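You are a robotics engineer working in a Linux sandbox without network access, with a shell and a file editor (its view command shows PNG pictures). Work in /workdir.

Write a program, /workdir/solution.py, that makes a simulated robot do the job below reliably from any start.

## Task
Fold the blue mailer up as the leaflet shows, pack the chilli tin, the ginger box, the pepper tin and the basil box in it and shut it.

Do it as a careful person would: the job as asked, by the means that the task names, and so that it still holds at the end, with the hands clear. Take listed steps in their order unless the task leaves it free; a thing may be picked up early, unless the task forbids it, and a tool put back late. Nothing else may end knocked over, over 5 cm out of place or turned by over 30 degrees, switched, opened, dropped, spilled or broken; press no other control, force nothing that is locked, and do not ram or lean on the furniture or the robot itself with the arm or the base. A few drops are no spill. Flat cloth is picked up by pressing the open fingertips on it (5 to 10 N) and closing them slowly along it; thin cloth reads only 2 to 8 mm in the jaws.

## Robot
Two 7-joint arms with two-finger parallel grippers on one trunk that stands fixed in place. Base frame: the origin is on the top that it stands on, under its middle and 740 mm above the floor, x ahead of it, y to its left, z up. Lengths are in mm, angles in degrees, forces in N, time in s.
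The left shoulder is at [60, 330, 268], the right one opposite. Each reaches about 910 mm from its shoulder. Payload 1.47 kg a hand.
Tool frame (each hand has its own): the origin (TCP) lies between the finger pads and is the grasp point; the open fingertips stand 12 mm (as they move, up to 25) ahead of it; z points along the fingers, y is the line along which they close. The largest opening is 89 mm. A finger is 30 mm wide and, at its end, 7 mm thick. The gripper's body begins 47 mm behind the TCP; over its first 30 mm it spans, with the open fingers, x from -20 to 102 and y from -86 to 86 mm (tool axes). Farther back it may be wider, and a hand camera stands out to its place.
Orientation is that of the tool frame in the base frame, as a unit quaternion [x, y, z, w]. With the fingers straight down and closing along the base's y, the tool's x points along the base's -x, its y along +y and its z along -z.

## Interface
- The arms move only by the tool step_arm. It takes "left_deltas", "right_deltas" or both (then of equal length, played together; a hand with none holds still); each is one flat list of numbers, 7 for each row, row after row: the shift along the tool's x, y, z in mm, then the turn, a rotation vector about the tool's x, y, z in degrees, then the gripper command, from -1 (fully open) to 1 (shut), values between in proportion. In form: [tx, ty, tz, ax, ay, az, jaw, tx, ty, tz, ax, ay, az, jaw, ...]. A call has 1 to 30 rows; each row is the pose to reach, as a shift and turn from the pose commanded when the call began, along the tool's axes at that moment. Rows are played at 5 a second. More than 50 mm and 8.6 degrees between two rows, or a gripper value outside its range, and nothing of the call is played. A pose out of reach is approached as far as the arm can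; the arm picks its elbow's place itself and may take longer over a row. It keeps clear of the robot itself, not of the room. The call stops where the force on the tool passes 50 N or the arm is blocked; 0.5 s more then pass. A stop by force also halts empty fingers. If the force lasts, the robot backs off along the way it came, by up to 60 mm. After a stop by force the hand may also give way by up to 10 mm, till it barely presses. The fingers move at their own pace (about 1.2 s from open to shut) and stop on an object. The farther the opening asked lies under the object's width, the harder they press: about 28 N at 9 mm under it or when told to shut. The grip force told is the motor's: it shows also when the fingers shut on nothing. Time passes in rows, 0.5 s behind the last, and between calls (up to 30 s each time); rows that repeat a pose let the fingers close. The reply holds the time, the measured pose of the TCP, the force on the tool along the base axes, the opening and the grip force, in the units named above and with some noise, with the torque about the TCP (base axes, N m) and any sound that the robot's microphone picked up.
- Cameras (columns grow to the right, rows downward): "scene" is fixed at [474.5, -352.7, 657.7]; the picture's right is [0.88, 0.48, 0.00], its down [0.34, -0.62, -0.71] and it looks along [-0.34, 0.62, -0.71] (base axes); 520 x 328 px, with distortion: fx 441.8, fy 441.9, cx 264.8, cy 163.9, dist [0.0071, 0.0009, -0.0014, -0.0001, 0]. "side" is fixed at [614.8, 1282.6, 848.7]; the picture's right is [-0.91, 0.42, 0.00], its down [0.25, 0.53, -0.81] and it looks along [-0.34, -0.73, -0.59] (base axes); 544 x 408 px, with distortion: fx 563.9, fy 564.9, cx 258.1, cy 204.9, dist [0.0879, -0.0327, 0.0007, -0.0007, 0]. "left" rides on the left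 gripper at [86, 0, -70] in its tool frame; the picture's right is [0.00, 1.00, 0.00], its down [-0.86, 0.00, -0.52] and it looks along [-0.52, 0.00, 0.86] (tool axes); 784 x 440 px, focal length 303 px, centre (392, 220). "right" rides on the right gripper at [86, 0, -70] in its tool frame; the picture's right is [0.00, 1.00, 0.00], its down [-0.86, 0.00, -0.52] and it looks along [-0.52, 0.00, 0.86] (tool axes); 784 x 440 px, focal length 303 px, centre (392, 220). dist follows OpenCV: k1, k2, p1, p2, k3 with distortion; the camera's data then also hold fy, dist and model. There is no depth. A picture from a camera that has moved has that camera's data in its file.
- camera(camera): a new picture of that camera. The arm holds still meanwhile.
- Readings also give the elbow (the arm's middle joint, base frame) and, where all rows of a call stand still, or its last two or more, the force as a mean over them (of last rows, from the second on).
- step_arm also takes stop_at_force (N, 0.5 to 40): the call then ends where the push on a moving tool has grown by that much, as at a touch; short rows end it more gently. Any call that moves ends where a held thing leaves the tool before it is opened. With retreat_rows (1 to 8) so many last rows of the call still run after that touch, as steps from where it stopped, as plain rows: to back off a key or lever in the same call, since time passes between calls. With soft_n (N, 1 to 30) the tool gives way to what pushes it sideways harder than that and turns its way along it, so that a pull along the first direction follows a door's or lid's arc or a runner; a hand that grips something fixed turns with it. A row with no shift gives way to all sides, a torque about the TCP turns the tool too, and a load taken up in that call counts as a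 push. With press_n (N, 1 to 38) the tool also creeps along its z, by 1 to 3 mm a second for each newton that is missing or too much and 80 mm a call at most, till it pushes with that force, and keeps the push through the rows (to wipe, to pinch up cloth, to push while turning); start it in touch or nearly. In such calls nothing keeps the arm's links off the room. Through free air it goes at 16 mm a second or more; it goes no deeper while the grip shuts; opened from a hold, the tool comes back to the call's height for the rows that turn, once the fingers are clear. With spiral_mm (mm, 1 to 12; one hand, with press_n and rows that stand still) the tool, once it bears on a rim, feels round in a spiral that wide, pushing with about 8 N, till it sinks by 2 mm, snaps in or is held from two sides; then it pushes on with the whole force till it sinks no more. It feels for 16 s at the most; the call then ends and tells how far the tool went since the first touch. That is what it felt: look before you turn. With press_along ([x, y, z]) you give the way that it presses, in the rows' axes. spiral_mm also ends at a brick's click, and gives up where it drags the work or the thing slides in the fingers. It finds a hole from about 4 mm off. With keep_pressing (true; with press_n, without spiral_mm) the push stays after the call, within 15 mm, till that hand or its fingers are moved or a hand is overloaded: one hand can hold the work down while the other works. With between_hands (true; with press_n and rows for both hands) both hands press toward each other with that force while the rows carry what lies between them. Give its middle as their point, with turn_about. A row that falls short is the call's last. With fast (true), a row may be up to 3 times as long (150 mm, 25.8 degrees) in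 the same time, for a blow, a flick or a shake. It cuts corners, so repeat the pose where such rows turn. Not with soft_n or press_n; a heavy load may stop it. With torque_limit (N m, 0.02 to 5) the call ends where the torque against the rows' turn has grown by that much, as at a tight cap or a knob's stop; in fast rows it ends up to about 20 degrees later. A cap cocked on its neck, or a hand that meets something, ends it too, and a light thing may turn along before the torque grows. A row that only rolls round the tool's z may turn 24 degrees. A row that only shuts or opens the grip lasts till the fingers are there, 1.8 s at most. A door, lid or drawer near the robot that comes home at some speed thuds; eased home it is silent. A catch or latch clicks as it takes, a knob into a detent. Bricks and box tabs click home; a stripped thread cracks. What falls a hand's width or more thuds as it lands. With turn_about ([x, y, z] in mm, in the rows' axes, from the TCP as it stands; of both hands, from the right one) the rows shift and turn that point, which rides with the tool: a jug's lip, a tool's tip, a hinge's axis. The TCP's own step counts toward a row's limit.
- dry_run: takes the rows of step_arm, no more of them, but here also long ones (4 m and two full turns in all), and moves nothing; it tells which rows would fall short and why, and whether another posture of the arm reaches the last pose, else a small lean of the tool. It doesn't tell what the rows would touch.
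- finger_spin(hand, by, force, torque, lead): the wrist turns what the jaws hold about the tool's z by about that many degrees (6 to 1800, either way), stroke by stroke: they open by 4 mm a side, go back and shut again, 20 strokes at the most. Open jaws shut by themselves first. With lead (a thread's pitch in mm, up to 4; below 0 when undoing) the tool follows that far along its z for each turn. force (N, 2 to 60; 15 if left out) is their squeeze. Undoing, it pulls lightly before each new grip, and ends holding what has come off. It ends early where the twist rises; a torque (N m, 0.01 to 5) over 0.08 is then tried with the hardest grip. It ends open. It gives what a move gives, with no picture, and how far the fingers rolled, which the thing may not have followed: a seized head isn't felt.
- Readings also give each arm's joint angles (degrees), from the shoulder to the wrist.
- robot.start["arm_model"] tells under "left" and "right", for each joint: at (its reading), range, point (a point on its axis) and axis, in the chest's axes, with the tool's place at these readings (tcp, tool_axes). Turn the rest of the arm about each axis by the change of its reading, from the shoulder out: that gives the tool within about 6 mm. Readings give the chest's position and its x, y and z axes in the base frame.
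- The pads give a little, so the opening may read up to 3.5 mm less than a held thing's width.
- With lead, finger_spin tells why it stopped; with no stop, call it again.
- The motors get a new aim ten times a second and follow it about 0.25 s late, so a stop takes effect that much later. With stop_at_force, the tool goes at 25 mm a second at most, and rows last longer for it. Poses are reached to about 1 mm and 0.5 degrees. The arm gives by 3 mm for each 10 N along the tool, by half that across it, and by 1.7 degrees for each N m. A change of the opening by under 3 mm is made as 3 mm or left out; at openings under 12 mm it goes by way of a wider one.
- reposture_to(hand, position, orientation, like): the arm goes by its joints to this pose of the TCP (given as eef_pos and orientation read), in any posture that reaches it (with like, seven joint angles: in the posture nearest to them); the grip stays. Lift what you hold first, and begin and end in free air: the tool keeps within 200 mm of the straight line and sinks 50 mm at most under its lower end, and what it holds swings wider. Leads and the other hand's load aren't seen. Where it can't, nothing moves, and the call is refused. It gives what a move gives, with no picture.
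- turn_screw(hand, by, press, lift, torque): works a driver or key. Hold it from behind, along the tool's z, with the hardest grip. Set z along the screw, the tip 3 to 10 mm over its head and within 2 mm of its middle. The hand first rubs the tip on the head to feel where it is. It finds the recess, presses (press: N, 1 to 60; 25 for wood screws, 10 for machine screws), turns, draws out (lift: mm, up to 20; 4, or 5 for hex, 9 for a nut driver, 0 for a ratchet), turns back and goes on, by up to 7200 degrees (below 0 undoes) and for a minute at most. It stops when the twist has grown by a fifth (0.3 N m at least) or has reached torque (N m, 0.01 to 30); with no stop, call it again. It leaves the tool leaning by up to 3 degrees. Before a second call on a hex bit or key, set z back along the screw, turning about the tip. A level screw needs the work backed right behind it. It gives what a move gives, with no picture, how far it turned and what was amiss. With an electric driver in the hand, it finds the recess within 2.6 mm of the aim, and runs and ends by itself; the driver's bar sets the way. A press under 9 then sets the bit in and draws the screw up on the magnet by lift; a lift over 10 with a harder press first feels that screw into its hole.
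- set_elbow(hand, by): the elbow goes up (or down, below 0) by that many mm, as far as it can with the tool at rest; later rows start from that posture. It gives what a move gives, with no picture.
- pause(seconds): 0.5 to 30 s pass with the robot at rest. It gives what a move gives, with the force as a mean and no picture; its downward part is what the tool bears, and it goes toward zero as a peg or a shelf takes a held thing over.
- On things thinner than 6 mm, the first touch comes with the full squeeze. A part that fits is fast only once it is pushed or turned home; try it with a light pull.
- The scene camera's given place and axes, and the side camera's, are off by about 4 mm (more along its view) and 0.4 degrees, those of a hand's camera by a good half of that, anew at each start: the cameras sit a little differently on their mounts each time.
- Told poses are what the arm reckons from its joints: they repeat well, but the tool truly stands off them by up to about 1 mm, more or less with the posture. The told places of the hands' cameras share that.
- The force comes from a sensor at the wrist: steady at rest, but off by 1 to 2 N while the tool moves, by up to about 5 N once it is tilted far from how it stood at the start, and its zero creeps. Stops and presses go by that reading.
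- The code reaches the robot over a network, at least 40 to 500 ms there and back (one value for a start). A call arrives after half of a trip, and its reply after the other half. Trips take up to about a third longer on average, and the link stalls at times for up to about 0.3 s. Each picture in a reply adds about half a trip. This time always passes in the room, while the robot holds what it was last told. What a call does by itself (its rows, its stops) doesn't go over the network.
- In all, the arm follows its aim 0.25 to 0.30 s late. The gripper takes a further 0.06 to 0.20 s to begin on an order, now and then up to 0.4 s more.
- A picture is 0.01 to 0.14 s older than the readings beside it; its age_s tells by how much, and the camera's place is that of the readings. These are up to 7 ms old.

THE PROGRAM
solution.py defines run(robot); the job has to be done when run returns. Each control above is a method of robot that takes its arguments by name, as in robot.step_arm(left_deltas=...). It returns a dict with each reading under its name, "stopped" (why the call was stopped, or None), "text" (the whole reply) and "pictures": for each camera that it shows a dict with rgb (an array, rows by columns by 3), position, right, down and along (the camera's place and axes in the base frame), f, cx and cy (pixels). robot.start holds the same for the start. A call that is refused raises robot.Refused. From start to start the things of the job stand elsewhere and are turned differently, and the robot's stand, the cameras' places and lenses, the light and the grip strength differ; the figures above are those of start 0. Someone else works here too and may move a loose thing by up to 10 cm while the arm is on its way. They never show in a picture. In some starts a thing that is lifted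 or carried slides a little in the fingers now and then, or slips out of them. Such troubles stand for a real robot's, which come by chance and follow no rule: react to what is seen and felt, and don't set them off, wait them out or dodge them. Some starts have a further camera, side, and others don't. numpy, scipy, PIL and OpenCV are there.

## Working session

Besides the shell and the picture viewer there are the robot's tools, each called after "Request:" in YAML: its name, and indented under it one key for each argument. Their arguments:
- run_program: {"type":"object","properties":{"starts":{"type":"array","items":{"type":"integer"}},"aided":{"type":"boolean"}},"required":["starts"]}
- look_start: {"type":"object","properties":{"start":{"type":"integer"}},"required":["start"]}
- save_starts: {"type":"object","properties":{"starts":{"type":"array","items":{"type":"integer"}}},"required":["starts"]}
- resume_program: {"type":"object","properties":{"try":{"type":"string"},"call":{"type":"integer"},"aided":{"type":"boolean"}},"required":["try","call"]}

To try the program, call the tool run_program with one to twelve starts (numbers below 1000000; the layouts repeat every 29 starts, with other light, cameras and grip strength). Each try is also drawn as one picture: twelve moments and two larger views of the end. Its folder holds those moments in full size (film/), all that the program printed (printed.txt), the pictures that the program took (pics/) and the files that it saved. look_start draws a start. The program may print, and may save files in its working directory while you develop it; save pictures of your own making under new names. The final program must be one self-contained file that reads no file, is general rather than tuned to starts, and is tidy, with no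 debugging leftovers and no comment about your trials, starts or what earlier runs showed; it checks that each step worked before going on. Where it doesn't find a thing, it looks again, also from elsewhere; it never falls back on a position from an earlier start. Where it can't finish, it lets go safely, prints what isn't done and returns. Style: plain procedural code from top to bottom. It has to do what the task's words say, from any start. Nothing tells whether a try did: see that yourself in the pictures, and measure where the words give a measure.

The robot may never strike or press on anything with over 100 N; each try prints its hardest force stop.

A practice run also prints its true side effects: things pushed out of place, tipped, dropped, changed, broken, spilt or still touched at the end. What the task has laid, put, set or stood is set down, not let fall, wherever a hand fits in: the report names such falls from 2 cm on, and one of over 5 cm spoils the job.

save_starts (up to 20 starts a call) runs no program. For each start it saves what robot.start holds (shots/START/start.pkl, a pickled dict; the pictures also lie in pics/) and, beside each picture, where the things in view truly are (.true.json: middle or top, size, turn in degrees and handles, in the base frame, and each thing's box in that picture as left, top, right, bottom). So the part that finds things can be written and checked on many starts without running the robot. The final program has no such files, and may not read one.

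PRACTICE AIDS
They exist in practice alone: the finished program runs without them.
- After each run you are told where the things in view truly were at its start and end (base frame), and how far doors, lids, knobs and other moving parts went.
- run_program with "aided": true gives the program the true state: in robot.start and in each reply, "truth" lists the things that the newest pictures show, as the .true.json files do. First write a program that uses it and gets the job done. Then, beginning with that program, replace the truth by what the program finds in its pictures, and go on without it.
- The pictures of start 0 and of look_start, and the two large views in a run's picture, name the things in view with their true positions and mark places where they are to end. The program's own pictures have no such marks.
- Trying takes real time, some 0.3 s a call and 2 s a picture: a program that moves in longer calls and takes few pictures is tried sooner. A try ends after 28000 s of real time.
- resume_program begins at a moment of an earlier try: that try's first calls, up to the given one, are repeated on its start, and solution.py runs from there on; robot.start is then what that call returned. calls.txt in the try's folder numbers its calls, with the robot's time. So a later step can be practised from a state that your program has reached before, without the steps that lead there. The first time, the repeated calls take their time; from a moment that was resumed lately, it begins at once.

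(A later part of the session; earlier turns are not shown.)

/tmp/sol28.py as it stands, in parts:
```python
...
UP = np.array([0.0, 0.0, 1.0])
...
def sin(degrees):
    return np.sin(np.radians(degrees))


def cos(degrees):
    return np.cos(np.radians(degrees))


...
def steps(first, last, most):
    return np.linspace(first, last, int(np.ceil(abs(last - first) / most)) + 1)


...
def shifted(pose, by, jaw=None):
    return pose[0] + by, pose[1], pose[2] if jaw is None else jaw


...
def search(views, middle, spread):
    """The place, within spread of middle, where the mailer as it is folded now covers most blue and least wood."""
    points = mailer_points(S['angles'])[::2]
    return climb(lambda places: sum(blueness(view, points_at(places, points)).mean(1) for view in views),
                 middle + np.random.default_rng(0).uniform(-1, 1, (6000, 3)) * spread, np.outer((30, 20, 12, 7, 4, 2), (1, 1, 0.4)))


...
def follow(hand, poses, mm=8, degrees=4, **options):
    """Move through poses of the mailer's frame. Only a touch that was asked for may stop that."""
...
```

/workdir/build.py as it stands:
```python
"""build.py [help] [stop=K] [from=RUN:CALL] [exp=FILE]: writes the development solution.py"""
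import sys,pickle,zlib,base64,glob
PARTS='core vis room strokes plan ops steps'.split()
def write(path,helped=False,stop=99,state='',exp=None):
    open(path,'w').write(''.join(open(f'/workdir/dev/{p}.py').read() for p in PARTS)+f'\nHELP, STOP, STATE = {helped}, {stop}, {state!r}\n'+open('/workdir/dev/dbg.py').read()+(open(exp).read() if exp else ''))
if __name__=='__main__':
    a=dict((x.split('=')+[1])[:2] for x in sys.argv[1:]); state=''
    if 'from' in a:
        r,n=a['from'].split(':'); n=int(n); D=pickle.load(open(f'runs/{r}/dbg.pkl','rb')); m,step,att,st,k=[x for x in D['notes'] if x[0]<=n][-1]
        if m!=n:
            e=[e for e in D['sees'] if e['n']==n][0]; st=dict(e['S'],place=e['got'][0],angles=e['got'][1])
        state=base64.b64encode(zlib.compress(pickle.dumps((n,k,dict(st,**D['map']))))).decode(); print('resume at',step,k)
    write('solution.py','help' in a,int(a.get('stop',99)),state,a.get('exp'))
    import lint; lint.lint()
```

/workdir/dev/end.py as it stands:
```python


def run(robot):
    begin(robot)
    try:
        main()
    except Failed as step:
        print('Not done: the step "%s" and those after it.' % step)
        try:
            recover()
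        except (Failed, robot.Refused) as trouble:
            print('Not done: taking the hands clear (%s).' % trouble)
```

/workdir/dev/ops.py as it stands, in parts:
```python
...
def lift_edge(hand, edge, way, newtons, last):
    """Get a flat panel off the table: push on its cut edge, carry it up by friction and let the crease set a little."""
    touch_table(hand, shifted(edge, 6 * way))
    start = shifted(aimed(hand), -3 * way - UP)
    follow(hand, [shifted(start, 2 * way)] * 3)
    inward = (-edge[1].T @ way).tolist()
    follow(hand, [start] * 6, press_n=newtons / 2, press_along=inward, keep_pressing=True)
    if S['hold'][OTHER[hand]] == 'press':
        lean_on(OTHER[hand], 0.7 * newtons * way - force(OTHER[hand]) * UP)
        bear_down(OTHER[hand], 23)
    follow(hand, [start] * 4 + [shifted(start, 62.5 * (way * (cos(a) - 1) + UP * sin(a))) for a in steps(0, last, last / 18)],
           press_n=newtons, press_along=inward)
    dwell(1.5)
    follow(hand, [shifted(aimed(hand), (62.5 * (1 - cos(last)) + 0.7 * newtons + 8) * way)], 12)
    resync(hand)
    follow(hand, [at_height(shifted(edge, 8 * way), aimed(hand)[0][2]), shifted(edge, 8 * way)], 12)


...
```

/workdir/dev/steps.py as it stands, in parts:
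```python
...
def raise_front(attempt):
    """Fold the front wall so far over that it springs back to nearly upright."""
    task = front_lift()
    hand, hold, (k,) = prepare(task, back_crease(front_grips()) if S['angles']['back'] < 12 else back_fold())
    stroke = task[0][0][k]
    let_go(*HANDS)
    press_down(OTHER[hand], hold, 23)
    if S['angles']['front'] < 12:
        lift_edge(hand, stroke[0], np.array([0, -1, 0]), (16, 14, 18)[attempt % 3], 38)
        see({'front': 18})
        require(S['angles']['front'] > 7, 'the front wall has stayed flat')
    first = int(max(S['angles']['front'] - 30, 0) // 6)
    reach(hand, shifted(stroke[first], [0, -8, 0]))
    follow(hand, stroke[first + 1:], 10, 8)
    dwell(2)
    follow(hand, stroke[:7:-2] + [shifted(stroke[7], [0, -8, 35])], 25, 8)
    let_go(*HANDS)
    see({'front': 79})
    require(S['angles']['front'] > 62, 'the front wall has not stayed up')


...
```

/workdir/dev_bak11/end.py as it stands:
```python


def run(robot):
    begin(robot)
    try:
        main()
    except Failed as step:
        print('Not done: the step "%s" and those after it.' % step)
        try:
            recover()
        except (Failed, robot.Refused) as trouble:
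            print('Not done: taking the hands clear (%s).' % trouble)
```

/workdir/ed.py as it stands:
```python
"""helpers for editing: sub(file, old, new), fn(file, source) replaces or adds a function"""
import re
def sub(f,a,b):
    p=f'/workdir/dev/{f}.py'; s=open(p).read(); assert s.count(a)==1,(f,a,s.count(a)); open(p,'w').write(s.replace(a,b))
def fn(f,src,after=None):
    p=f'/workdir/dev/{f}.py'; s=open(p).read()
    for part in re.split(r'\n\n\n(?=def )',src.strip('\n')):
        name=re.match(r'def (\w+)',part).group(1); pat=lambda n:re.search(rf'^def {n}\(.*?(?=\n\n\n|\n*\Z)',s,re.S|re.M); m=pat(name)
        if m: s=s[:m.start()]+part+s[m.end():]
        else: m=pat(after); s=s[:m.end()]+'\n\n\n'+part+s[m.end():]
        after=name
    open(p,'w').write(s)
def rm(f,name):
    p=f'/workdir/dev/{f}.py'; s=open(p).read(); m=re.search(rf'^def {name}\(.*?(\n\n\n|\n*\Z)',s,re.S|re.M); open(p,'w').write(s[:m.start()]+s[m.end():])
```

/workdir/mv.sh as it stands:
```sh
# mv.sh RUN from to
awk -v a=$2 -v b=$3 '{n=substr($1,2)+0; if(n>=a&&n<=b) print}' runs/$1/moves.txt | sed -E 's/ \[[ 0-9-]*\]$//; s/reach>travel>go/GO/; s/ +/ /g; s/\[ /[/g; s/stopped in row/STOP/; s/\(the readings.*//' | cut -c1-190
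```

```bash
cd /workdir; cat > /tmp/le.py <<'E'
import glob,re,sys,os
rows=[]
for d in sorted(sum([glob.glob('runs/'+g) for g in sys.argv[1:]],[])):
    try: L=open(d+'/moves.txt').read().splitlines(); log=open(d+'/log.txt').read().splitlines()
    except Exception: continue
    notes=[(int(l.split()[1]),l.split()[4:]) for l in log if l.startswith('==')]
    for i,l in enumerate(L):
        if 'lift_edge>bear_down' in l and i+1<len(L):
            m=L[i+1]; n=int(m.split()[0][1:]); att=[x for x in notes if x[0]<n][-1][1][1:] or ['0']
            v=lambda s:[[float(x) for x in t.split()] for t in re.findall(r'\[([-0-9. ]+)\]',s)]
            a,b,c=v(l),v(m),v(L[i-2])
            res='LIMIT' if 'limit' in m else 'slip' if b[0][1]>-110 else 'ok'
            rows.append((res,d[5:].replace('start',''),'a'+att[0],re.search(r' g\d+',l)[0],'hold',int(a[0][0]),int(a[0][1]),*map(int,a[-1][3:7:3]),'Fu',round(a[1][0]),'| push',int(c[0][0]),*map(int,c[-1][3:7:3]),'z',c[0][2],'end',round(b[0][1]),round(b[0][2]),round(b[1][1])))
for r in sorted(rows): print(*r)
E
python /tmp/le.py '07[1789]_*' '080_*'
```

```text
LIMIT 080_261033 a0  g16 hold -43 44 127 3 Fu -1 | push 28 159 16 z 0.1 end -137 1 0
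LIMIT 080_305 a0  g14 hold 44 44 133 9 Fu 1 | push -28 154 17 z -0.1 end -136 2 0
LIMIT 080_878806 a2  g15 hold -43 44 129 0 Fu -1 | push 28 159 19 z 0.1 end -136 1 0
ok 071_11 a0  g22 hold -46 44 129 -21 Fu 2 | push 29 170 68 z -0.1 end -118 41 -10
ok 071_15 a0  g22 hold 44 44 135 20 Fu 2 | push -28 155 18 z 1.2 end -120 43 -12
ok 071_17 a0  g22 hold -45 40 170 -141 Fu -2 | push 28 131 92 z -0.3 end -122 41 -13
ok 071_19 a0  g22 hold -43 44 121 -5 Fu -1 | push 28 162 16 z 1.5 end -120 44 -12
ok 071_2 a0  g23 hold -44 43 148 119 Fu 1 | push 28 143 58 z 0.2 end -122 41 -13
ok 071_22 a0  g22 hold -44 42 131 -54 Fu -1 | push 28 163 48 z 0.5 end -124 41 -11
ok 071_23 a0  g22 hold -43 44 125 -2 Fu -2 | push 29 150 17 z 1.7 end -119 44 -12
ok 071_25 a0  g22 hold -44 40 139 -69 Fu -3 | push 28 155 22 z 1.6 end -120 44 -12
ok 071_28 a0  g22 hold 44 43 151 117 Fu -1 | push 27 172 86 z -0.6 end -127 38 -12
ok 071_7 a0  g22 hold -45 43 165 119 Fu 0 | push 28 109 80 z 0.5 end -119 44 -13
ok 077_203 a0  g22 hold -43 42 100 -44 Fu -2 | push 28 158 20 z 1.5 end -121 44 -12
ok 077_211 a0  g15 hold -43 44 123 -2 Fu -2 | push 28 159 15 z 2.0 end -117 44 -12
ok 077_219 a0  g22 hold -44 43 119 -47 Fu -2 | push 28 155 35 z 1.6 end -122 43 -12
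ok 077_223 a0  g22 hold 44 44 152 119 Fu -1 | push 27 174 83 z -0.7 end -127 37 -11
ok 077_224 a0  g18 hold 1 43 133 -26 Fu -1 | push -28 162 56 z 0.4 end -123 41 -11
ok 077_229 a1  g22 hold -44 43 122 -15 Fu -2 | push 27 159 19 z 2.1 end -121 43 -10
ok 077_28 a1  g22 hold -43 39 122 -103 Fu -2 | push 27 164 17 z 1.9 end -121 42 -10
ok 077_7 a0  g22 hold -45 43 165 119 Fu -1 | push 28 109 80 z 0.6 end -119 45 -13
ok 078_214 a0  g15 hold -1 44 134 -15 Fu 1 | push 29 171 55 z 0.0 end -122 41 -10
ok 078_219 a0  g22 hold -43 42 113 -46 Fu -3 | push 28 160 28 z 1.4 end -123 43 -11
ok 078_266310 a1  g19 hold -44 43 129 -19 Fu -1 | push 28 152 25 z 1.0 end -122 42 -10
ok 078_305 a1  g14 hold 43 44 134 18 Fu 1 | push -28 156 20 z 1.5 end -121 42 -11
ok 078_317 a0  g22 hold -45 43 145 57 Fu 1 | push 27 69 86 z -0.4 end -120 40 -13
ok 078_40404 a0  g22 hold -45 43 161 128 Fu -1 | push -28 116 66 z 1.6 end -122 44 -12
ok 078_500001 a0  g22 hold -44 39 166 -145 Fu -4 | push 29 129 89 z 0.1 end -121 42 -13
ok 078_731245 a0  g22 hold -44 43 125 -43 Fu -1 | push 27 166 36 z 0.6 end -122 42 -12
ok 078_90417 a0  g22 hold 44 43 132 -26 Fu 2 | push -28 159 33 z 1.4 end -123 43 -12
ok 078_999983 a2  g22 hold -43 43 138 -25 Fu -3 | push 27 161 38 z 1.3 end -119 44 -14
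ok 079_229 a0  g22 hold -45 39 165 -137 Fu -3 | push 27 126 83 z -0.8 end -124 40 -14
ok 079_266310 a1  g19 hold -43 43 129 -19 Fu -2 | push 28 151 25 z -0.6 end -124 39 -10
ok 079_999983 a0  g22 hold -43 43 134 -35 Fu -1 | push 28 160 39 z -0.4 end -123 40 -12
ok 080_119220 a0  g22 hold -43 43 125 -28 Fu -2 | push 28 158 27 z -0.4 end -121 42 -12
ok 080_2255 a0  g22 hold -43 43 131 -54 Fu 0 | push 28 163 47 z -0.5 end -126 39 -12
ok 080_261033 a1  g16 hold -43 44 127 3 Fu -2 | push 28 160 16 z -0.7 end -122 41 -11
ok 080_305 a1  g14 hold 43 43 133 7 Fu 1 | push -28 155 19 z -0.1 end -123 40 -10
ok 080_318 a0  g22 hold -45 43 163 6 Fu 1 | push -27 155 -159 z -0.6 end -129 34 -14
ok 080_35804 a0  g18 hold -45 43 162 -52 Fu -1 | push 28 123 80 z -0.4 end -122 41 -14
ok 080_449509 a0  g22 hold 0 43 131 -38 Fu -2 | push -28 161 56 z -0.6 end -122 40 -12
ok 080_602535 a0  g18 hold -44 43 148 120 Fu 1 | push 28 143 59 z -0.2 end -122 40 -13
ok 080_783017 a0  g17 hold -45 39 169 -142 Fu -4 | push 28 130 92 z -0.2 end -122 40 -13
ok 080_878806 a3  g15 hold -44 44 129 0 Fu -3 | push 28 160 20 z -0.1 end -121 42 -11
ok 080_90417 a0  g22 hold 44 43 132 -26 Fu 1 | push -28 158 32 z -0.3 end -123 41 -12
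ok 080_9671 a0  g22 hold -44 43 166 131 Fu -2 | push -27 94 54 z 0.4 end -122 43 -12
slip 077_216 a0  g22 hold -44 43 131 -18 Fu -2 | push 28 152 26 z 2.0 end -106 38 0
slip 077_229 a0  g22 hold -44 43 121 -14 Fu -2 | push 28 159 18 z 1.8 end -68 38 0
slip 077_28 a0  g22 hold -44 43 122 -11 Fu -2 | push 28 164 16 z 1.3 end -68 37 0
slip 078_266310 a0  g19 hold -43 43 129 -18 Fu -2 | push 28 151 24 z 0.9 end -68 37 0
slip 078_305 a0  g14 hold 43 44 134 16 Fu 1 | push -28 156 19 z 1.3 end -65 38 0
slip 078_999983 a0  g22 hold -43 43 134 -35 Fu -1 | push 28 160 39 z 0.6 end -66 38 0
slip 078_999983 a1  g22 hold -44 43 138 -23 Fu -1 | push 27 160 36 z 1.4 end -72 38 0
slip 079_266310 a0  g20 hold -43 43 129 -19 Fu 0 | push 28 151 24 z -0.7 end -74 37 0
slip 080_878806 a0  g15 hold -42 43 121 -4 Fu -2 | push 28 161 15 z 0.1 end -59 37 0
slip 080_878806 a1  g15 hold -43 44 128 2 Fu -2 | push 28 158 18 z -0.1 end -67 37 0
```

```bash
cd /workdir; python - <<'E'
from ed import *
sub('ops','''    follow(hand, [start] * 4 + [shifted(start, 62.5 * (way * (cos(a) - 1) + UP * sin(a))) for a in steps(0, last, last / 18)],
''','''    follow(hand, [start] * 2 + [shifted(start, 62.5 * (way * (cos(a) - 1) + UP * sin(a))) for a in last * np.linspace(0, 1, 28) ** 2],
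''')
sub('steps','(16, 14, 18)[attempt % 3]','(14, 13, 16)[attempt % 3]')
E
python build.py stop=2; sh mv.sh 080_start305 660 700 | cut -c1-130 | grep -v "swing" | head -32; grep "^## \(6[4-9][0-9]\|7[01][0-9]\) " runs/080_start305/log.txt | sed -E 's/ +/ /g' | cut -c1-120
```

```text
lint ok; unused: ['peek']
 #660 t=1260 l set_down tip [195.1 116.8 17.6] F [0.1 0.4 -0.4] oF [-0.1 0.1 -0.6] op 73.6 g19 STOP 8 (left hand): force 
 #661 t=1262 l set_down>set_jaw tip [196. 116. 23.] F [0. 0.4 -0.1] oF [-0.1 0.1 -0.5] op 89.0 
 #662 t=1263 l rise tip [195.7 116.9 157.1] F [-0.1 -0. -1.1] oF [0.1 0.2 -0.5] op 89.0 
 #663 t=1266 l watch>go tip [218.9 22.3 207.9] F [-0.1 -0. -0.3] oF [0.2 0.1 -0.6] op 89.0 
 #664 t=1267 r watch>go tip [64.1 -216.1 194.8] F [-0.1 -0.2 -0.6] oF [0.1 0.2 -0.4] op 0.0 g16 
 #665 t=1268 l watch>go tip [219.1 22.6 207.7] F [-0.3 0.1 -0.5] oF [-0.1 -0.1 -0.5] op 89.0 
 #670 t=1283 l look_round>set_jaw tip [219.9 22.9 195.8] F [-0. 0.1 -0.3] oF [-0.2 -0.2 -0.4] op 0.0 g15 
 #671 t=1284 l look_round>rise tip [220.2 23.4 310.3] F [0.2 0.4 -0.3] oF [-0.2 -0.2 -0.5] op 0.0 g15 
 #672 t=1286 r look_round>rise tip [67.1 -217.4 310.2] F [-0.3 -0. -0.2] oF [0.1 0. -0.2] op 0.0 g15 
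 #700 t=1357 r pick>travel>go tip [195.6 117.4 60.2] F [-0.2 -0.1 -0.4] oF [-0.5 0.2 -0.1] op 77.1 
## 640 pic244 basil box [282.1 162.2 90.7 26. ] 0.77 (array([ 0.1, -1.8, 1.7]), 15.0, 0) in box [151.8 136.4] 56
## 654 see56 t=1244 [ 216.6 -53.8 2560.8] [-0.4 0.2 -0.2] s0.6 542/679 
## 669 see57 t=1268 [ 214.9 -53.3 2560.3] [-2.1 0.7 -0.7] s0.9 539/592 front=89/90 back=91/90 lid=-1/0 flap=1/1 rfe=90 r
## 698 pic262 basil box [282.1 162.8 89.5 26.6] 0.72 (array([-0.9, 0.8, -0.5]), 15.0, 0) in box [191. 121.3] 49
## 702 pic263 basil box [281.5 161.6 90.9 26.8] 0.79 (array([-1.5, -0.4, 0.9]), 15.0, 0) in box [189.8 120.8] 51
## 714 see58 t=1376 [ 214.6 -54.7 2560.6] [-2.4 -0.7 -0.4] s0.6 479/581 
```

Request:
run_program:
  starts: [878806,261033,305,266310]
  aided: true

```text
start 878806: the program ran to its end; ended at 272 s after 146 calls; force stops 0; side effects: none; picture: runs/081_start878806/film.png
truly, at the start (base frame, mm): blue mailer middle [230.0, 187.0, 2.0], turned 74.0 degrees; chilli tin middle [41.0, 538.0, 15.0], turned -74.0 degrees; blue mailer inside top [226.0, 188.0, 3.0], turned 74.0 degrees; ginger box middle [118.0, 561.0, 15.0], turned -74.0 degrees; pepper tin middle [195.0, 583.0, 15.0], turned -74.0 degrees; basil box middle [272.0, 605.0, 15.0], turned -74.0 degrees; green napkin middle [203.0, 836.0, 18.0], its own corners [[233.0, 820.0, 1.0], [243.0, 941.0, 10.0], [107.0, 831.0, 51.0], [133.0, 759.0, 1.0]], 30% lying open; blue checked towel middle [-77.0, 843.0, 16.0], its own corners [[58.0, 832.0, 1.0], [13.0, 906.0, 5.0], [-216.0, 831.0, 3.0], [-114.0, 706.0, 1.0]], 30% lying open; white parts tray middle [156.0, 572.0, 6.0], turned -74.0 degrees; blue mailer left front ear middle [283.0, 39.0, 2.0], turned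 to -0.0 degrees (shut 90.0, open 0.0); blue mailer front wall middle [319.0, 161.0, 2.0], turned to 0.0 degrees (shut 90.0, open 0.0); blue mailer left outer wall middle [193.0, 57.0, 2.0], turned to 0.0 degrees (shut 90.0, open 0.0); blue mailer left wall top middle [183.0, 24.0, 2.0], turned to 0.0 degrees (shut 90.0, open 0.0); blue mailer left inner wall middle [174.0, -9.0, 2.0], turned to 0.0 degrees (shut 90.0, open 0.0); blue mailer right front ear middle [354.0, 284.0, 2.0], turned to -0.0 degrees (shut 90.0, open 0.0); blue mailer left back ear middle [107.0, 90.0, 2.0], turned to 0.0 degrees (shut 90.0, open 0.0)
truly, at the end (base frame, mm): blue mailer middle [208.0, 199.0, 2.0], turned 88.0 degrees; chilli tin middle [41.0, 538.0, 15.0], turned -74.0 degrees; blue mailer inside top [204.0, 199.0, 3.0], turned 88.0 degrees; ginger box middle [118.0, 561.0, 15.0], turned -74.0 degrees; pepper tin middle [195.0, 583.0, 15.0], turned -74.0 degrees; basil box middle [272.0, 605.0, 15.0], turned -74.0 degrees; blue mailer back wall middle [114.0, 202.0, 2.0], turned to 0.0 degrees (shut 90.0, open 0.0); blue mailer front wall middle [275.0, 197.0, 32.0], turned to 78.9 degrees (shut 90.0, open 0.0); blue mailer left back ear middle [112.0, 75.0, 2.0], turned to 0.1 degrees (shut 90.0, open 0.0); blue mailer left outer wall middle [203.0, 64.0, 2.0], turned to 0.0 degrees (shut 90.0, open 0.0); blue mailer right front ear middle [279.0, 324.0, 31.0], turned to -0.8 degrees (shut 90.0, open 0.0); blue mailer left wall top middle [202.0, 29.0, 2.0], turned to -0.0 degrees (shut 90.0, open 0.0); blue mailer left front ear middle [271.0, 70.0, 31.0], turned to -0.8 degrees (shut 90.0, open 0.0); blue mailer lid middle [23.0, 205.0, 2.0], turned to 0.0 degrees (shut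 90.0, open 0.0); blue mailer left lid wing middle [19.0, 90.0, 2.0], turned to 0.0 degrees (shut 90.0, open 0.0); blue mailer left inner wall middle [201.0, -5.0, 2.0], turned to -0.0 degrees (shut 90.0, open 0.0)
truly, parts that move: blue mailer left front ear turns from 90 (shut) to 0 (open) degrees: -0 at the start, -11.7 to -0 on the way, -0.8 at the end; blue mailer front wall turns from 90 (shut) to 0 (open) degrees: 0 at the start, 0 to 140.5 on the way, 78.9 at the end; blue mailer left outer wall turns from 90 (shut) to 0 (open) degrees: 0 at the start, 0 to 0 on the way, 0 at the end; blue mailer left wall top turns from 90 (shut) to 0 (open) degrees: 0 at the start, 0 to 0 on the way, -0 at the end; blue mailer left inner wall turns from 90 (shut) to 0 (open) degrees: 0 at the start, 0 to 0 on the way, -0 at the end; blue mailer right front ear turns from 90 (shut) to 0 (open) degrees: -0 at the start, -11.7 to -0 on the way, -0.8 at the end; blue mailer left back ear turns from 90 (shut) to 0 (open) degrees: 0 at the start, 0 to 0.1 on the way, 0.1 at the end; blue mailer right outer wall turns from 90 (shut) to 0 (open) degrees: 0 at the start, 0 to 0.4 on the way, 0 at the end

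start 261033: the program ran to its end; ended at 265 s after 170 calls; force stops 0; side effects: none; picture: runs/081_start261033/film.png
truly, at the start (base frame, mm): blue mailer middle [200.0, 175.0, 2.0], turned 76.0 degrees; chilli tin middle [85.0, 550.0, 15.0], turned -73.0 degrees; blue mailer inside top [196.0, 176.0, 3.0], turned 76.0 degrees; ginger box middle [162.0, 573.0, 15.0], turned -73.0 degrees; pepper tin middle [238.0, 596.0, 15.0], turned -73.0 degrees; basil box middle [315.0, 619.0, 15.0], turned -73.0 degrees; green napkin middle [203.0, 836.0, 18.0], its own corners [[233.0, 820.0, 1.0], [243.0, 941.0, 10.0], [107.0, 831.0, 51.0], [133.0, 759.0, 1.0]], 30% lying open; blue checked towel middle [-77.0, 843.0, 16.0], its own corners [[58.0, 832.0, 1.0], [13.0, 906.0, 5.0], [-216.0, 831.0, 3.0], [-114.0, 706.0, 1.0]], 30% lying open; blue mailer front wall middle [290.0, 153.0, 2.0], turned to 0.0 degrees (shut 90.0, open 0.0); blue mailer left front ear middle [259.0, 29.0, 2.0], turned to -0.0 degrees (shut 90.0, open 0.0); white parts tray middle [200.0, 585.0, 6.0], turned -73.0 degrees; blue mailer right front ear middle [319.0, 277.0, 2.0], turned to -0.0 degrees (shut 90.0, open 0.0); blue mailer left outer wall middle [168.0, 44.0, 2.0], turned to 0.0 degrees (shut 90.0, open 0.0); blue mailer left wall top middle [160.0, 10.0, 2.0], turned to 0.0 degrees (shut 90.0, open 0.0); blue mailer left inner wall middle [152.0, -24.0, 2.0], turned to 0.0 degrees (shut 90.0, open 0.0); blue mailer right outer wall middle [232.0, 306.0, 2.0], turned to 0.0 degrees (shut 90.0, open 0.0)
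truly, at the end (base frame, mm): blue mailer middle [197.0, 175.0, 2.0], turned 82.0 degrees; chilli tin middle [85.0, 550.0, 15.0], turned -73.0 degrees; blue mailer inside top [193.0, 175.0, 3.0], turned 82.0 degrees; ginger box middle [162.0, 573.0, 15.0], turned -73.0 degrees; pepper tin middle [238.0, 596.0, 15.0], turned -73.0 degrees; basil box middle [315.0, 619.0, 15.0], turned -73.0 degrees; blue mailer back wall middle [104.0, 188.0, 2.0], turned to 0.0 degrees (shut 90.0, open 0.0); blue mailer front wall middle [264.0, 165.0, 32.0], turned to 77.7 degrees (shut 90.0, open 0.0); blue mailer left back ear middle [88.0, 62.0, 2.0], turned to 0.1 degrees (shut 90.0, open 0.0); blue mailer left outer wall middle [177.0, 41.0, 2.0], turned to 0.1 degrees (shut 90.0, open 0.0); blue mailer right front ear middle [283.0, 291.0, 31.0], turned to -0.8 degrees (shut 90.0, open 0.0); blue mailer left wall top middle [172.0, 7.0, 2.0], turned to -0.0 degrees (shut 90.0, open 0.0); blue mailer left front ear middle [246.0, 39.0, 31.0], turned to -0.8 degrees (shut 90.0, open 0.0); blue mailer lid middle [14.0, 201.0, 2.0], turned to -0.0 degrees (shut 90.0, open 0.0); blue mailer left lid wing middle [-4.0, 87.0, 2.0], turned to 0.0 degrees (shut 90.0, open 0.0); blue mailer left inner wall middle [167.0, -27.0, 2.0], turned to -0.0 degrees (shut 90.0, open 0.0)
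truly, parts that move: blue mailer front wall turns from 90 (shut) to 0 (open) degrees: 0 at the start, 0 to 139.9 on the way, 77.7 at the end; blue mailer left front ear turns from 90 (shut) to 0 (open) degrees: -0 at the start, -10.4 to -0 on the way, -0.8 at the end; blue mailer right front ear turns from 90 (shut) to 0 (open) degrees: -0 at the start, -10.4 to -0 on the way, -0.8 at the end; blue mailer left outer wall turns from 90 (shut) to 0 (open) degrees: 0 at the start, 0 to 0.2 on the way, 0.1 at the end; blue mailer left wall top turns from 90 (shut) to 0 (open) degrees: 0 at the start, 0 to 0 on the way, -0 at the end; blue mailer left inner wall turns from 90 (shut) to 0 (open) degrees: 0 at the start, 0 to 0 on the way, -0 at the end; blue mailer right outer wall turns from 90 (shut) to 0 (open) degrees: 0 at the start, 0 to 0.2 on the way, 0 at the end; blue mailer right wall top turns from 90 (shut) to 0 (open) degrees: 0 at the start, 0 to 0 on the way, -0 at the end

start 305: the program ran to its end; ended at 241 s after 122 calls; force stops 0; side effects: none; picture: runs/081_start305/film.png
truly, at the start (base frame, mm): blue mailer middle [226.0, -252.0, 2.0], turned 83.0 degrees; chilli tin middle [42.0, 168.0, 15.0], turned -91.0 degrees; blue mailer inside top [222.0, -252.0, 3.0], turned 83.0 degrees; ginger box middle [122.0, 167.0, 15.0], turned -91.0 degrees; pepper tin middle [202.0, 165.0, 15.0], turned -91.0 degrees; basil box middle [282.0, 164.0, 15.0], turned -91.0 degrees; blue mailer front wall middle [318.0, -264.0, 2.0], turned to 0.0 degrees (shut 90.0, open 0.0); blue mailer right front ear middle [333.0, -137.0, 2.0], turned to -0.0 degrees (shut 90.0, open 0.0); blue mailer right outer wall middle [243.0, -118.0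, 2.0], turned to 0.0 degrees (shut 90.0, open 0.0); blue mailer left front ear middle [301.0, -390.0, 2.0], turned to -0.0 degrees (shut 90.0, open 0.0); blue mailer right wall top middle [247.0, -84.0, 2.0], turned to 0.0 degrees (shut 90.0, open 0.0); blue mailer right inner wall middle [252.0, -50.0, 2.0], turned to 0.0 degrees (shut 90.0, open 0.0); blue mailer left outer wall middle [209.0, -386.0, 2.0], turned to 0.0 degrees (shut 90.0, open 0.0); blue mailer back wall middle [133.0, -240.0, 2.0], turned to -0.0 degrees (shut 90.0, open 0.0); white parts tray middle [162.0, 166.0, 6.0], turned -91.0 degrees; blue mailer right back ear middle [151.0, -114.0, 2.0], turned to 0.0 degrees (shut 90.0, open 0.0)
truly, at the end (base frame, mm): blue mailer middle [204.0, -140.0, 2.0], turned 106.0 degrees; chilli tin middle [42.0, 168.0, 15.0], turned -91.0 degrees; blue mailer inside top [200.0, -141.0, 3.0], turned 106.0 degrees; ginger box middle [122.0, 167.0, 15.0], turned -91.0 degrees; pepper tin middle [202.0, 165.0, 15.0], turned -91.0 degrees; basil box middle [282.0, 164.0, 15.0], turned -91.0 degrees; blue mailer back wall middle [115.0, -166.0, 2.0], turned to 0.0 degrees (shut 90.0, open 0.0); blue mailer front wall middle [268.0, -121.0, 32.0], turned to 79.8 degrees (shut 90.0, open 0.0); blue mailer right back ear middle [80.0, -44.0, 2.0], turned to 0.1 degrees (shut 90.0, open 0.0); blue mailer right outer wall middle [166.0, -11.0, 2.0], turned to 0.0 degrees (shut 90.0, open 0.0); blue mailer left front ear middle [305.0, -244.0, 31.0], turned to -0.8 degrees (shut 90.0, open 0.0); blue mailer right wall top middle [156.0, 23.0, 2.0], turned to -0.0 degrees (shut 90.0, open 0.0); blue mailer right front ear middle [233.0, 1.0, 31.0], turned to -0.8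 degrees (shut 90.0, open 0.0); blue mailer lid middle [27.0, -192.0, 2.0], turned to -0.1 degrees (shut 90.0, open 0.0); blue mailer right lid wing middle [-6.0, -82.0, 2.0], turned to 0.0 degrees (shut 90.0, open 0.0); blue mailer right inner wall middle [147.0, 56.0, 2.0], turned to -0.0 degrees (shut 90.0, open 0.0)
truly, parts that move: blue mailer front wall turns from 90 (shut) to 0 (open) degrees: 0 at the start, 0 to 141.4 on the way, 79.8 at the end; blue mailer right front ear turns from 90 (shut) to 0 (open) degrees: -0 at the start, -13.7 to -0 on the way, -0.8 at the end; blue mailer right outer wall turns from 90 (shut) to 0 (open) degrees: 0 at the start, 0 to 0.2 on the way, 0 at the end; blue mailer left front ear turns from 90 (shut) to 0 (open) degrees: -0 at the start, -13.7 to -0 on the way, -0.8 at the end; blue mailer right wall top turns from 90 (shut) to 0 (open) degrees: 0 at the start, 0 to 0 on the way, -0 at the end; blue mailer right inner wall turns from 90 (shut) to 0 (open) degrees: 0 at the start, 0 to 0 on the way, -0 at the end; blue mailer left outer wall turns from 90 (shut) to 0 (open) degrees: 0 at the start, 0 to 0.2 on the way, 0 at the end; blue mailer back wall turns from 90 (shut) to 0 (open) degrees: -0 at the start, -0 to 0.1 on the way, 0 at the end

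start 266310: the program ran to its end; ended at 217 s after 142 calls; force stops 0; side effects: none; picture: runs/081_start266310/film.png
truly, at the start (base frame, mm): blue mailer middle [258.0, 160.0, 2.0], turned 91.0 degrees; chilli tin middle [232.0, 535.0, 15.0], turned 63.0 degrees; blue mailer inside top [254.0, 160.0, 3.0], turned 91.0 degrees; ginger box middle [161.0, 572.0, 15.0], turned 63.0 degrees; pepper tin middle [89.0, 608.0, 15.0], turned 63.0 degrees; basil box middle [18.0, 644.0, 15.0], turned 63.0 degrees; blue mailer left front ear middle [351.0, 33.0, 2.0], turned to -0.0 degrees (shut 90.0, open 0.0); blue mailer front wall middle [351.0, 161.0, 2.0], turned to 0.0 degrees (shut 90.0, open 0.0); blue mailer left outer wall middle [260.0, 25.0, 2.0], turned to 0.0 degrees (shut 90.0, open 0.0); blue mailer left wall top middle [260.0, -10.0, 2.0], turned to 0.0 degrees (shut 90.0, open 0.0); blue mailer left inner wall middle [260.0, -44.0, 2.0], turned to 0.0 degrees (shut 90.0, open 0.0); blue mailer right front ear middle [349.0, 288.0, 2.0], turned to -0.0 degrees (shut 90.0, open 0.0); green napkin middle [203.0, 836.0, 18.0], its own corners [[233.0, 820.0, 1.0], [243.0, 941.0, 10.0], [107.0, 831.0, 51.0], [133.0, 759.0, 1.0]], 30% lying open; white parts tray middle [125.0, 590.0, 6.0], turned 63.0 degrees; blue checked towel middle [-76.0, 843.0, 16.0], its own corners [[58.0, 832.0, 1.0], [13.0, 906.0, 5.0], [-216.0, 831.0, 3.0], [-114.0, 706.0, 1.0]], 30% lying open; blue mailer left back ear middle [168.0, 31.0, 2.0], turned to 0.0 degrees (shut 90.0, open 0.0)
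truly, at the end (base frame, mm): blue mailer middle [256.0, 159.0, 2.0], turned 94.0 degrees; chilli tin middle [232.0, 535.0, 15.0], turned 63.0 degrees; blue mailer inside top [252.0, 159.0, 3.0], turned 94.0 degrees; ginger box middle [161.0, 572.0, 15.0], turned 63.0 degrees; pepper tin middle [89.0, 608.0, 15.0], turned 63.0 degrees; basil box middle [18.0, 644.0, 15.0], turned 63.0 degrees; blue mailer back wall middle [163.0, 152.0, 2.0], turned to 0.0 degrees (shut 90.0, open 0.0); blue mailer front wall middle [324.0, 164.0, 32.0], turned to 77.6 degrees (shut 90.0, open 0.0); blue mailer left back ear middle [174.0, 26.0, 2.0], turned to 0.1 degrees (shut 90.0, open 0.0); blue mailer left outer wall middle [266.0, 25.0, 2.0], turned to 0.1 degrees (shut 90.0, open 0.0); blue mailer right front ear middle [314.0, 292.0, 31.0], turned to -0.8 degrees (shut 90.0, open 0.0); blue mailer left wall top middle [268.0, -10.0, 2.0], turned to -0.0 degrees (shut 90.0, open 0.0); blue mailer left front ear middle [333.0, 37.0, 31.0], turned to -0.8 degrees (shut 90.0, open 0.0); blue mailer lid middle [72.0, 146.0, 2.0], turned to -0.0 degrees (shut 90.0, open 0.0); blue mailer left lid wing middle [79.0, 31.0, 2.0], turned to 0.0 degrees (shut 90.0, open 0.0); blue mailer left inner wall middle [271.0, -44.0, 2.0], turned to -0.0 degrees (shut 90.0, open 0.0)
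truly, parts that move: blue mailer left front ear turns from 90 (shut) to 0 (open) degrees: -0 at the start, -10.1 to -0 on the way, -0.8 at the end; blue mailer front wall turns from 90 (shut) to 0 (open) degrees: 0 at the start, 0 to 139.7 on the way, 77.6 at the end; blue mailer left outer wall turns from 90 (shut) to 0 (open) degrees: 0 at the start, 0 to 0.1 on the way, 0.1 at the end; blue mailer left wall top turns from 90 (shut) to 0 (open) degrees: 0 at the start, 0 to 0 on the way, -0 at the end; blue mailer left inner wall turns from 90 (shut) to 0 (open) degrees: 0 at the start, 0 to 0 on the way, -0 at the end; blue mailer right front ear turns from 90 (shut) to 0 (open) degrees: -0 at the start, -10.1 to -0 on the way, -0.8 at the end; blue mailer left back ear turns from 90 (shut) to 0 (open) degrees: 0 at the start, 0 to 0.1 on the way, 0.1 at the end; blue mailer right outer wall turns from 90 (shut) to 0 (open) degrees: 0 at the start, 0 to 0.2 on the way, 0 at the end
```

```bash
cd /workdir; python /tmp/le.py '081_*'; grep -h -o " front=[-0-9/]*" runs/081*/log.txt | tr '\n' ' '
```

```text
ok 081_261033 a3  g16 hold -43 44 128 0 Fu -2 | push 28 161 18 z -0.4 end -120 40 -9
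ok 081_266310 a2  g18 hold -43 43 129 -22 Fu -1 | push 27 152 26 z -0.5 end -123 41 -11
ok 081_305 a1  g14 hold 43 44 133 6 Fu 2 | push -28 154 19 z -0.4 end -123 40 -9
ok 081_878806 a2  g15 hold -43 44 122 -7 Fu -1 | push 28 162 17 z -0.1 end -120 42 -12
slip 081_261033 a0  g16 hold -43 44 127 4 Fu -3 | push 28 159 16 z -0.2 end -71 37 0
slip 081_261033 a1  g16 hold -42 44 127 2 Fu -1 | push 28 160 17 z -0.4 end -77 37 0
slip 081_261033 a2  g16 hold -43 44 127 0 Fu -3 | push 28 160 17 z 0.1 end -92 37 0
slip 081_266310 a0  g19 hold -44 43 129 -19 Fu -2 | push 28 151 25 z -0.7 end -84 36 0
slip 081_266310 a1  g19 hold -44 43 129 -20 Fu -2 | push 27 151 25 z -0.8 end -86 37 0
slip 081_305 a0  g14 hold 44 44 133 8 Fu 1 | push -28 154 17 z -0.3 end -89 37 0
slip 081_878806 a0  g15 hold -43 44 121 -4 Fu -2 | push 28 161 15 z -0.2 end -72 37 0
slip 081_878806 a1  g14 hold -42 43 122 -6 Fu -2 | push 28 161 17 z -0.4 end -77 37 0
 front=-0/0  front=-0/0  front=5/5  front=5/5  front=22/22  front=78/78  front=-0/0  front=-1/0  front=-0/0  front=-1/0  front=18/18  front=77/78  front=2/2  front=2/2  front=20/20  front=80/80  front=-1/0  front=-1/0  front=17/18  front=79/79 
```

```bash
cd /workdir && cp dev_bak11/ops.py dev_bak11/steps.py dev/ && diff -r dev dev_bak11 | head; grep -n "def " dev/ops.py dev/steps.py dev/end.py; wc -l dev/*.py
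```

```text
dev/ops.py:8:def may_tip():
dev/ops.py:13:def mailer_balls(places=None):
dev/ops.py:19:def arm_balls(hand, poses):
dev/ops.py:23:def path_rooms(hand, poses):
dev/ops.py:33:def way_by(hand, ends, detours, tight):
dev/ops.py:48:def route(hand, start, end, trials=0):
dev/ops.py:70:def swing(hand, pose):
dev/ops.py:83:def lag(hand):
dev/ops.py:87:def check_arrival(hand, slack):
dev/ops.py:94:def hurry(hand, poses):
dev/ops.py:99:def convey(hand, poses):
dev/ops.py:108:def go(hand, pose, again=True):
dev/ops.py:139:def watch(hand, avoid):
dev/ops.py:165:def make_way(hand, avoid):
dev/ops.py:176:def travel(hand, pose):
dev/ops.py:188:def rise(hand, height):
dev/ops.py:194:def set_jaw(hand, jaw):
dev/ops.py:202:def dwell(seconds):
dev/ops.py:209:def support(views, place, angles):
dev/ops.py:216:def measure(views, place, expected):
dev/ops.py:235:def measure_at_rest(views, place, expected):
dev/ops.py:246:def see(expected={}):
dev/ops.py:268:def aimed(hand):
dev/ops.py:274:def reach(hand, pose):
dev/ops.py:287:def follow(hand, poses, mm=8, degrees=4, **options):
dev/ops.py:296:def let_go(*hands):
dev/ops.py:313:def go_ahead(hand, pose, hold):
dev/ops.py:325:def lean_on(hand, push, jaw=None):
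dev/ops.py:330:def bear_down(hand, newtons):
dev/ops.py:336:def press_down(hand, pose, newtons):
dev/ops.py:347:def holding(hand, hold, grip):
dev/ops.py:351:def squeeze(hand, hold):
dev/ops.py:362:def pinch_front(hand, grip):
dev/ops.py:378:def pinch_flap(hand, grip):
dev/ops.py:390:def touch_table(hand, pose):
dev/ops.py:396:def lift_edge(hand, edge, way, newtons, last):
dev/ops.py:414:def fold_over(hand, stroke, seconds):
dev/ops.py:424:def push(hand, grip, places):
dev/ops.py:438:def carry(hand, grip, places):
dev/ops.py:451:def prepare(*tasks, workers=HANDS):
dev/steps.py:6:def lookouts(hand, attempt):
dev/steps.py:16:def look_round(attempt):
dev/steps.py:35:def survey(attempt):
dev/steps.py:53:def raise_front(attempt):
dev/steps.py:74:def crease_back(attempt):
dev/steps.py:93:def raise_back(attempt):
dev/steps.py:107:def fold_ears(attempt, s, next_task):
dev/steps.py:119:def raise_strip(attempt, s, next_task):
dev/steps.py:137:def square_front(hand, s):
dev/steps.py:150:def seat_tabs(hand, s, jaw):
dev/steps.py:159:def roll_in(hand, s):
dev/steps.py:189:def check_wall(s):
dev/steps.py:198:def brace(hand, s, grip, hold):
dev/steps.py:214:def roll_first_wall(attempt, s):
dev/steps.py:225:def roll_second_wall(attempt, s):
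dev/steps.py:234:def table_spots(middle, radius, apart=7):
dev/steps.py:239:def spice_grips(name, grips):
dev/steps.py:246:def opened(grip, lift=0):
dev/steps.py:250:def pick_room(hand, grip):
dev/steps.py:255:def pick_rooms(name, grips):
dev/steps.py:259:def pick(hand, name, grips, roll):
dev/steps.py:286:def set_down(hand):
dev/steps.py:301:def bring_out(name):
dev/steps.py:323:def slide_in_fingers(hand, name):
dev/steps.py:335:def in_mailer(place):
dev/steps.py:339:def pack(attempt, name):
dev/steps.py:384:def fold_wing(attempt, s):
dev/steps.py:396:def hold_rim():
dev/steps.py:407:def tip_flap(attempt):
dev/steps.py:420:def fold_flap(attempt):
dev/steps.py:431:def shut_lid(attempt):
dev/steps.py:456:def recover():
dev/steps.py:471:def do(step, *details):
dev/steps.py:487:def main():
dev/end.py:3:def run(robot):
     6 dev/c1.py
     8 dev/c2.py
    11 dev/c3.py
    95 dev/chk.py
   313 dev/core.py
    83 dev/dbg.py
    74 dev/dbg_old.py
    32 dev/dry.py
    19 dev/e1.py
    26 dev/e2.py
    15 dev/e3.py
    32 dev/e4.py
    52 dev/e5.py
    43 dev/e6.py
    60 dev/e7.py
    48 dev/e8.py
    30 dev/e9.py
    12 dev/end.py
    11 dev/g.py
    60 dev/h.py
    15 dev/k0.py
    10 dev/k1.py
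     8 dev/k2.py
   121 dev/lib0.py
    40 dev/m1.py
    21 dev/m10.py
    16 dev/m11.py
    10 dev/m2.py
    44 dev/m3.py
     9 dev/m4.py
    48 dev/m5.py
    20 dev/m6.py
     4 dev/m7.py
     4 dev/m8.py
     6 dev/m9.py
    15 dev/mapview.py
    28 dev/mock.py
   465 dev/ops.py
   227 dev/ops_old.py
   321 dev/ops_v2.py
   174 dev/plan.py
    88 dev/room.py
   506 dev/steps.py
   214 dev/strokes.py
    12 dev/top.py
   256 dev/vis.py
    24 dev/viz.py
    20 dev/x1.py
    26 dev/x2.py
     5 dev/x3.py
    17 dev/x4.py
  3804 total
```

```bash
cd /workdir && python - <<'E'
import re
def show(f,name):
    s=open('dev/'+f+'.py').read()
    m=re.search(r'^def '+name+r'\(.*?(?=^def |\Z)',s,re.S|re.M)
    print(m.group(0))
show('ops','lift_edge'); show('steps','raise_front'); show('steps','do')
E
cat dev/end.py; cat final.py
```

```text
def lift_edge(hand, edge, way, newtons, last):
    """Get a flat panel off the table: push on its cut edge, carry it up by friction and let the crease set a little."""
    touch_table(hand, shifted(edge, 6 * way))
    start = shifted(aimed(hand), -3 * way - UP)
    follow(hand, [shifted(start, 2 * way)] * 3)
    inward = (-edge[1].T @ way).tolist()
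    follow(hand, [start] * 6, press_n=newtons / 2, press_along=inward, keep_pressing=True)
    if S['hold'][OTHER[hand]] == 'press':
        lean_on(OTHER[hand], 0.7 * newtons * way - force(OTHER[hand]) * UP)
        bear_down(OTHER[hand], 23)
    follow(hand, [start] * 4 + [shifted(start, 62.5 * (way * (cos(a) - 1) + UP * sin(a))) for a in steps(0, last, last / 18)],
           press_n=newtons, press_along=inward)
    dwell(1.5)
    follow(hand, [shifted(aimed(hand), (62.5 * (1 - cos(last)) + 0.7 * newtons + 8) * way)], 12)
    resync(hand)
    follow(hand, [at_height(shifted(edge, 8 * way), aimed(hand)[0][2]), shifted(edge, 8 * way)], 12)



def raise_front(attempt):
    """Fold the front wall so far over that it springs back to nearly upright."""
    task = front_lift()
    hand, hold, (k,) = prepare(task, back_crease(front_grips()) if S['angles']['back'] < 12 else back_fold())
    stroke = task[0][0][k]
    let_go(*HANDS)
    press_down(OTHER[hand], hold, 23)
    if S['angles']['front'] < 12:
        lift_edge(hand, stroke[0], np.array([0, -1, 0]), (16, 14, 18)[attempt % 3], 38)
        see({'front': 18})
        require(S['angles']['front'] > 7, 'the front wall has stayed flat')
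    first = int(max(S['angles']['front'] - 30, 0) // 6)
    reach(hand, shifted(stroke[first], [0, -8, 0]))
    follow(hand, stroke[first + 1:], 10, 8)
    dwell(2)
    follow(hand, stroke[:7:-2] + [shifted(stroke[7], [0, -8, 35])], 25, 8)
    let_go(*HANDS)
    see({'front': 79})
    require(S['angles']['front'] > 62, 'the front wall has not stayed up')



def do(step, *details):
    """Do a step, in a few attempts if need be."""
    S['ample'] = AMPLE
    for attempt in range(5):
        try:
            if attempt:
                recover()
            note(step.__name__, attempt, details)  # DEV
            if attempt and step is not survey:
                see({name: angle for name, angle in S['angles'].items() if name != 'floor'})
            return step(attempt, *details)
        except (Failed, S['robot'].Refused) as trouble:
            print('%s: %s' % (step.__name__.replace('_', ' '), trouble))
    raise Failed(step.__name__.replace('_', ' '))





def run(robot):
    begin(robot)
    try:
        main()
    except Failed as step:
        print('Not done: the step "%s" and those after it.' % step)
        try:
            recover()
        except (Failed, robot.Refused) as trouble:
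            print('Not done: taking the hands clear (%s).' % trouble)
"""writes the final solution.py"""
import py_compile
text=''.join(open(f'/workdir/dev/{p}.py').read() for p in 'core vis room strokes plan ops steps end'.split())
open('/workdir/solution.py','w').write(''.join(l for l in text.splitlines(True) if '# DEV' not in l))
py_compile.compile('/workdir/solution.py',doraise=True)
import lint; lint.lint()
```

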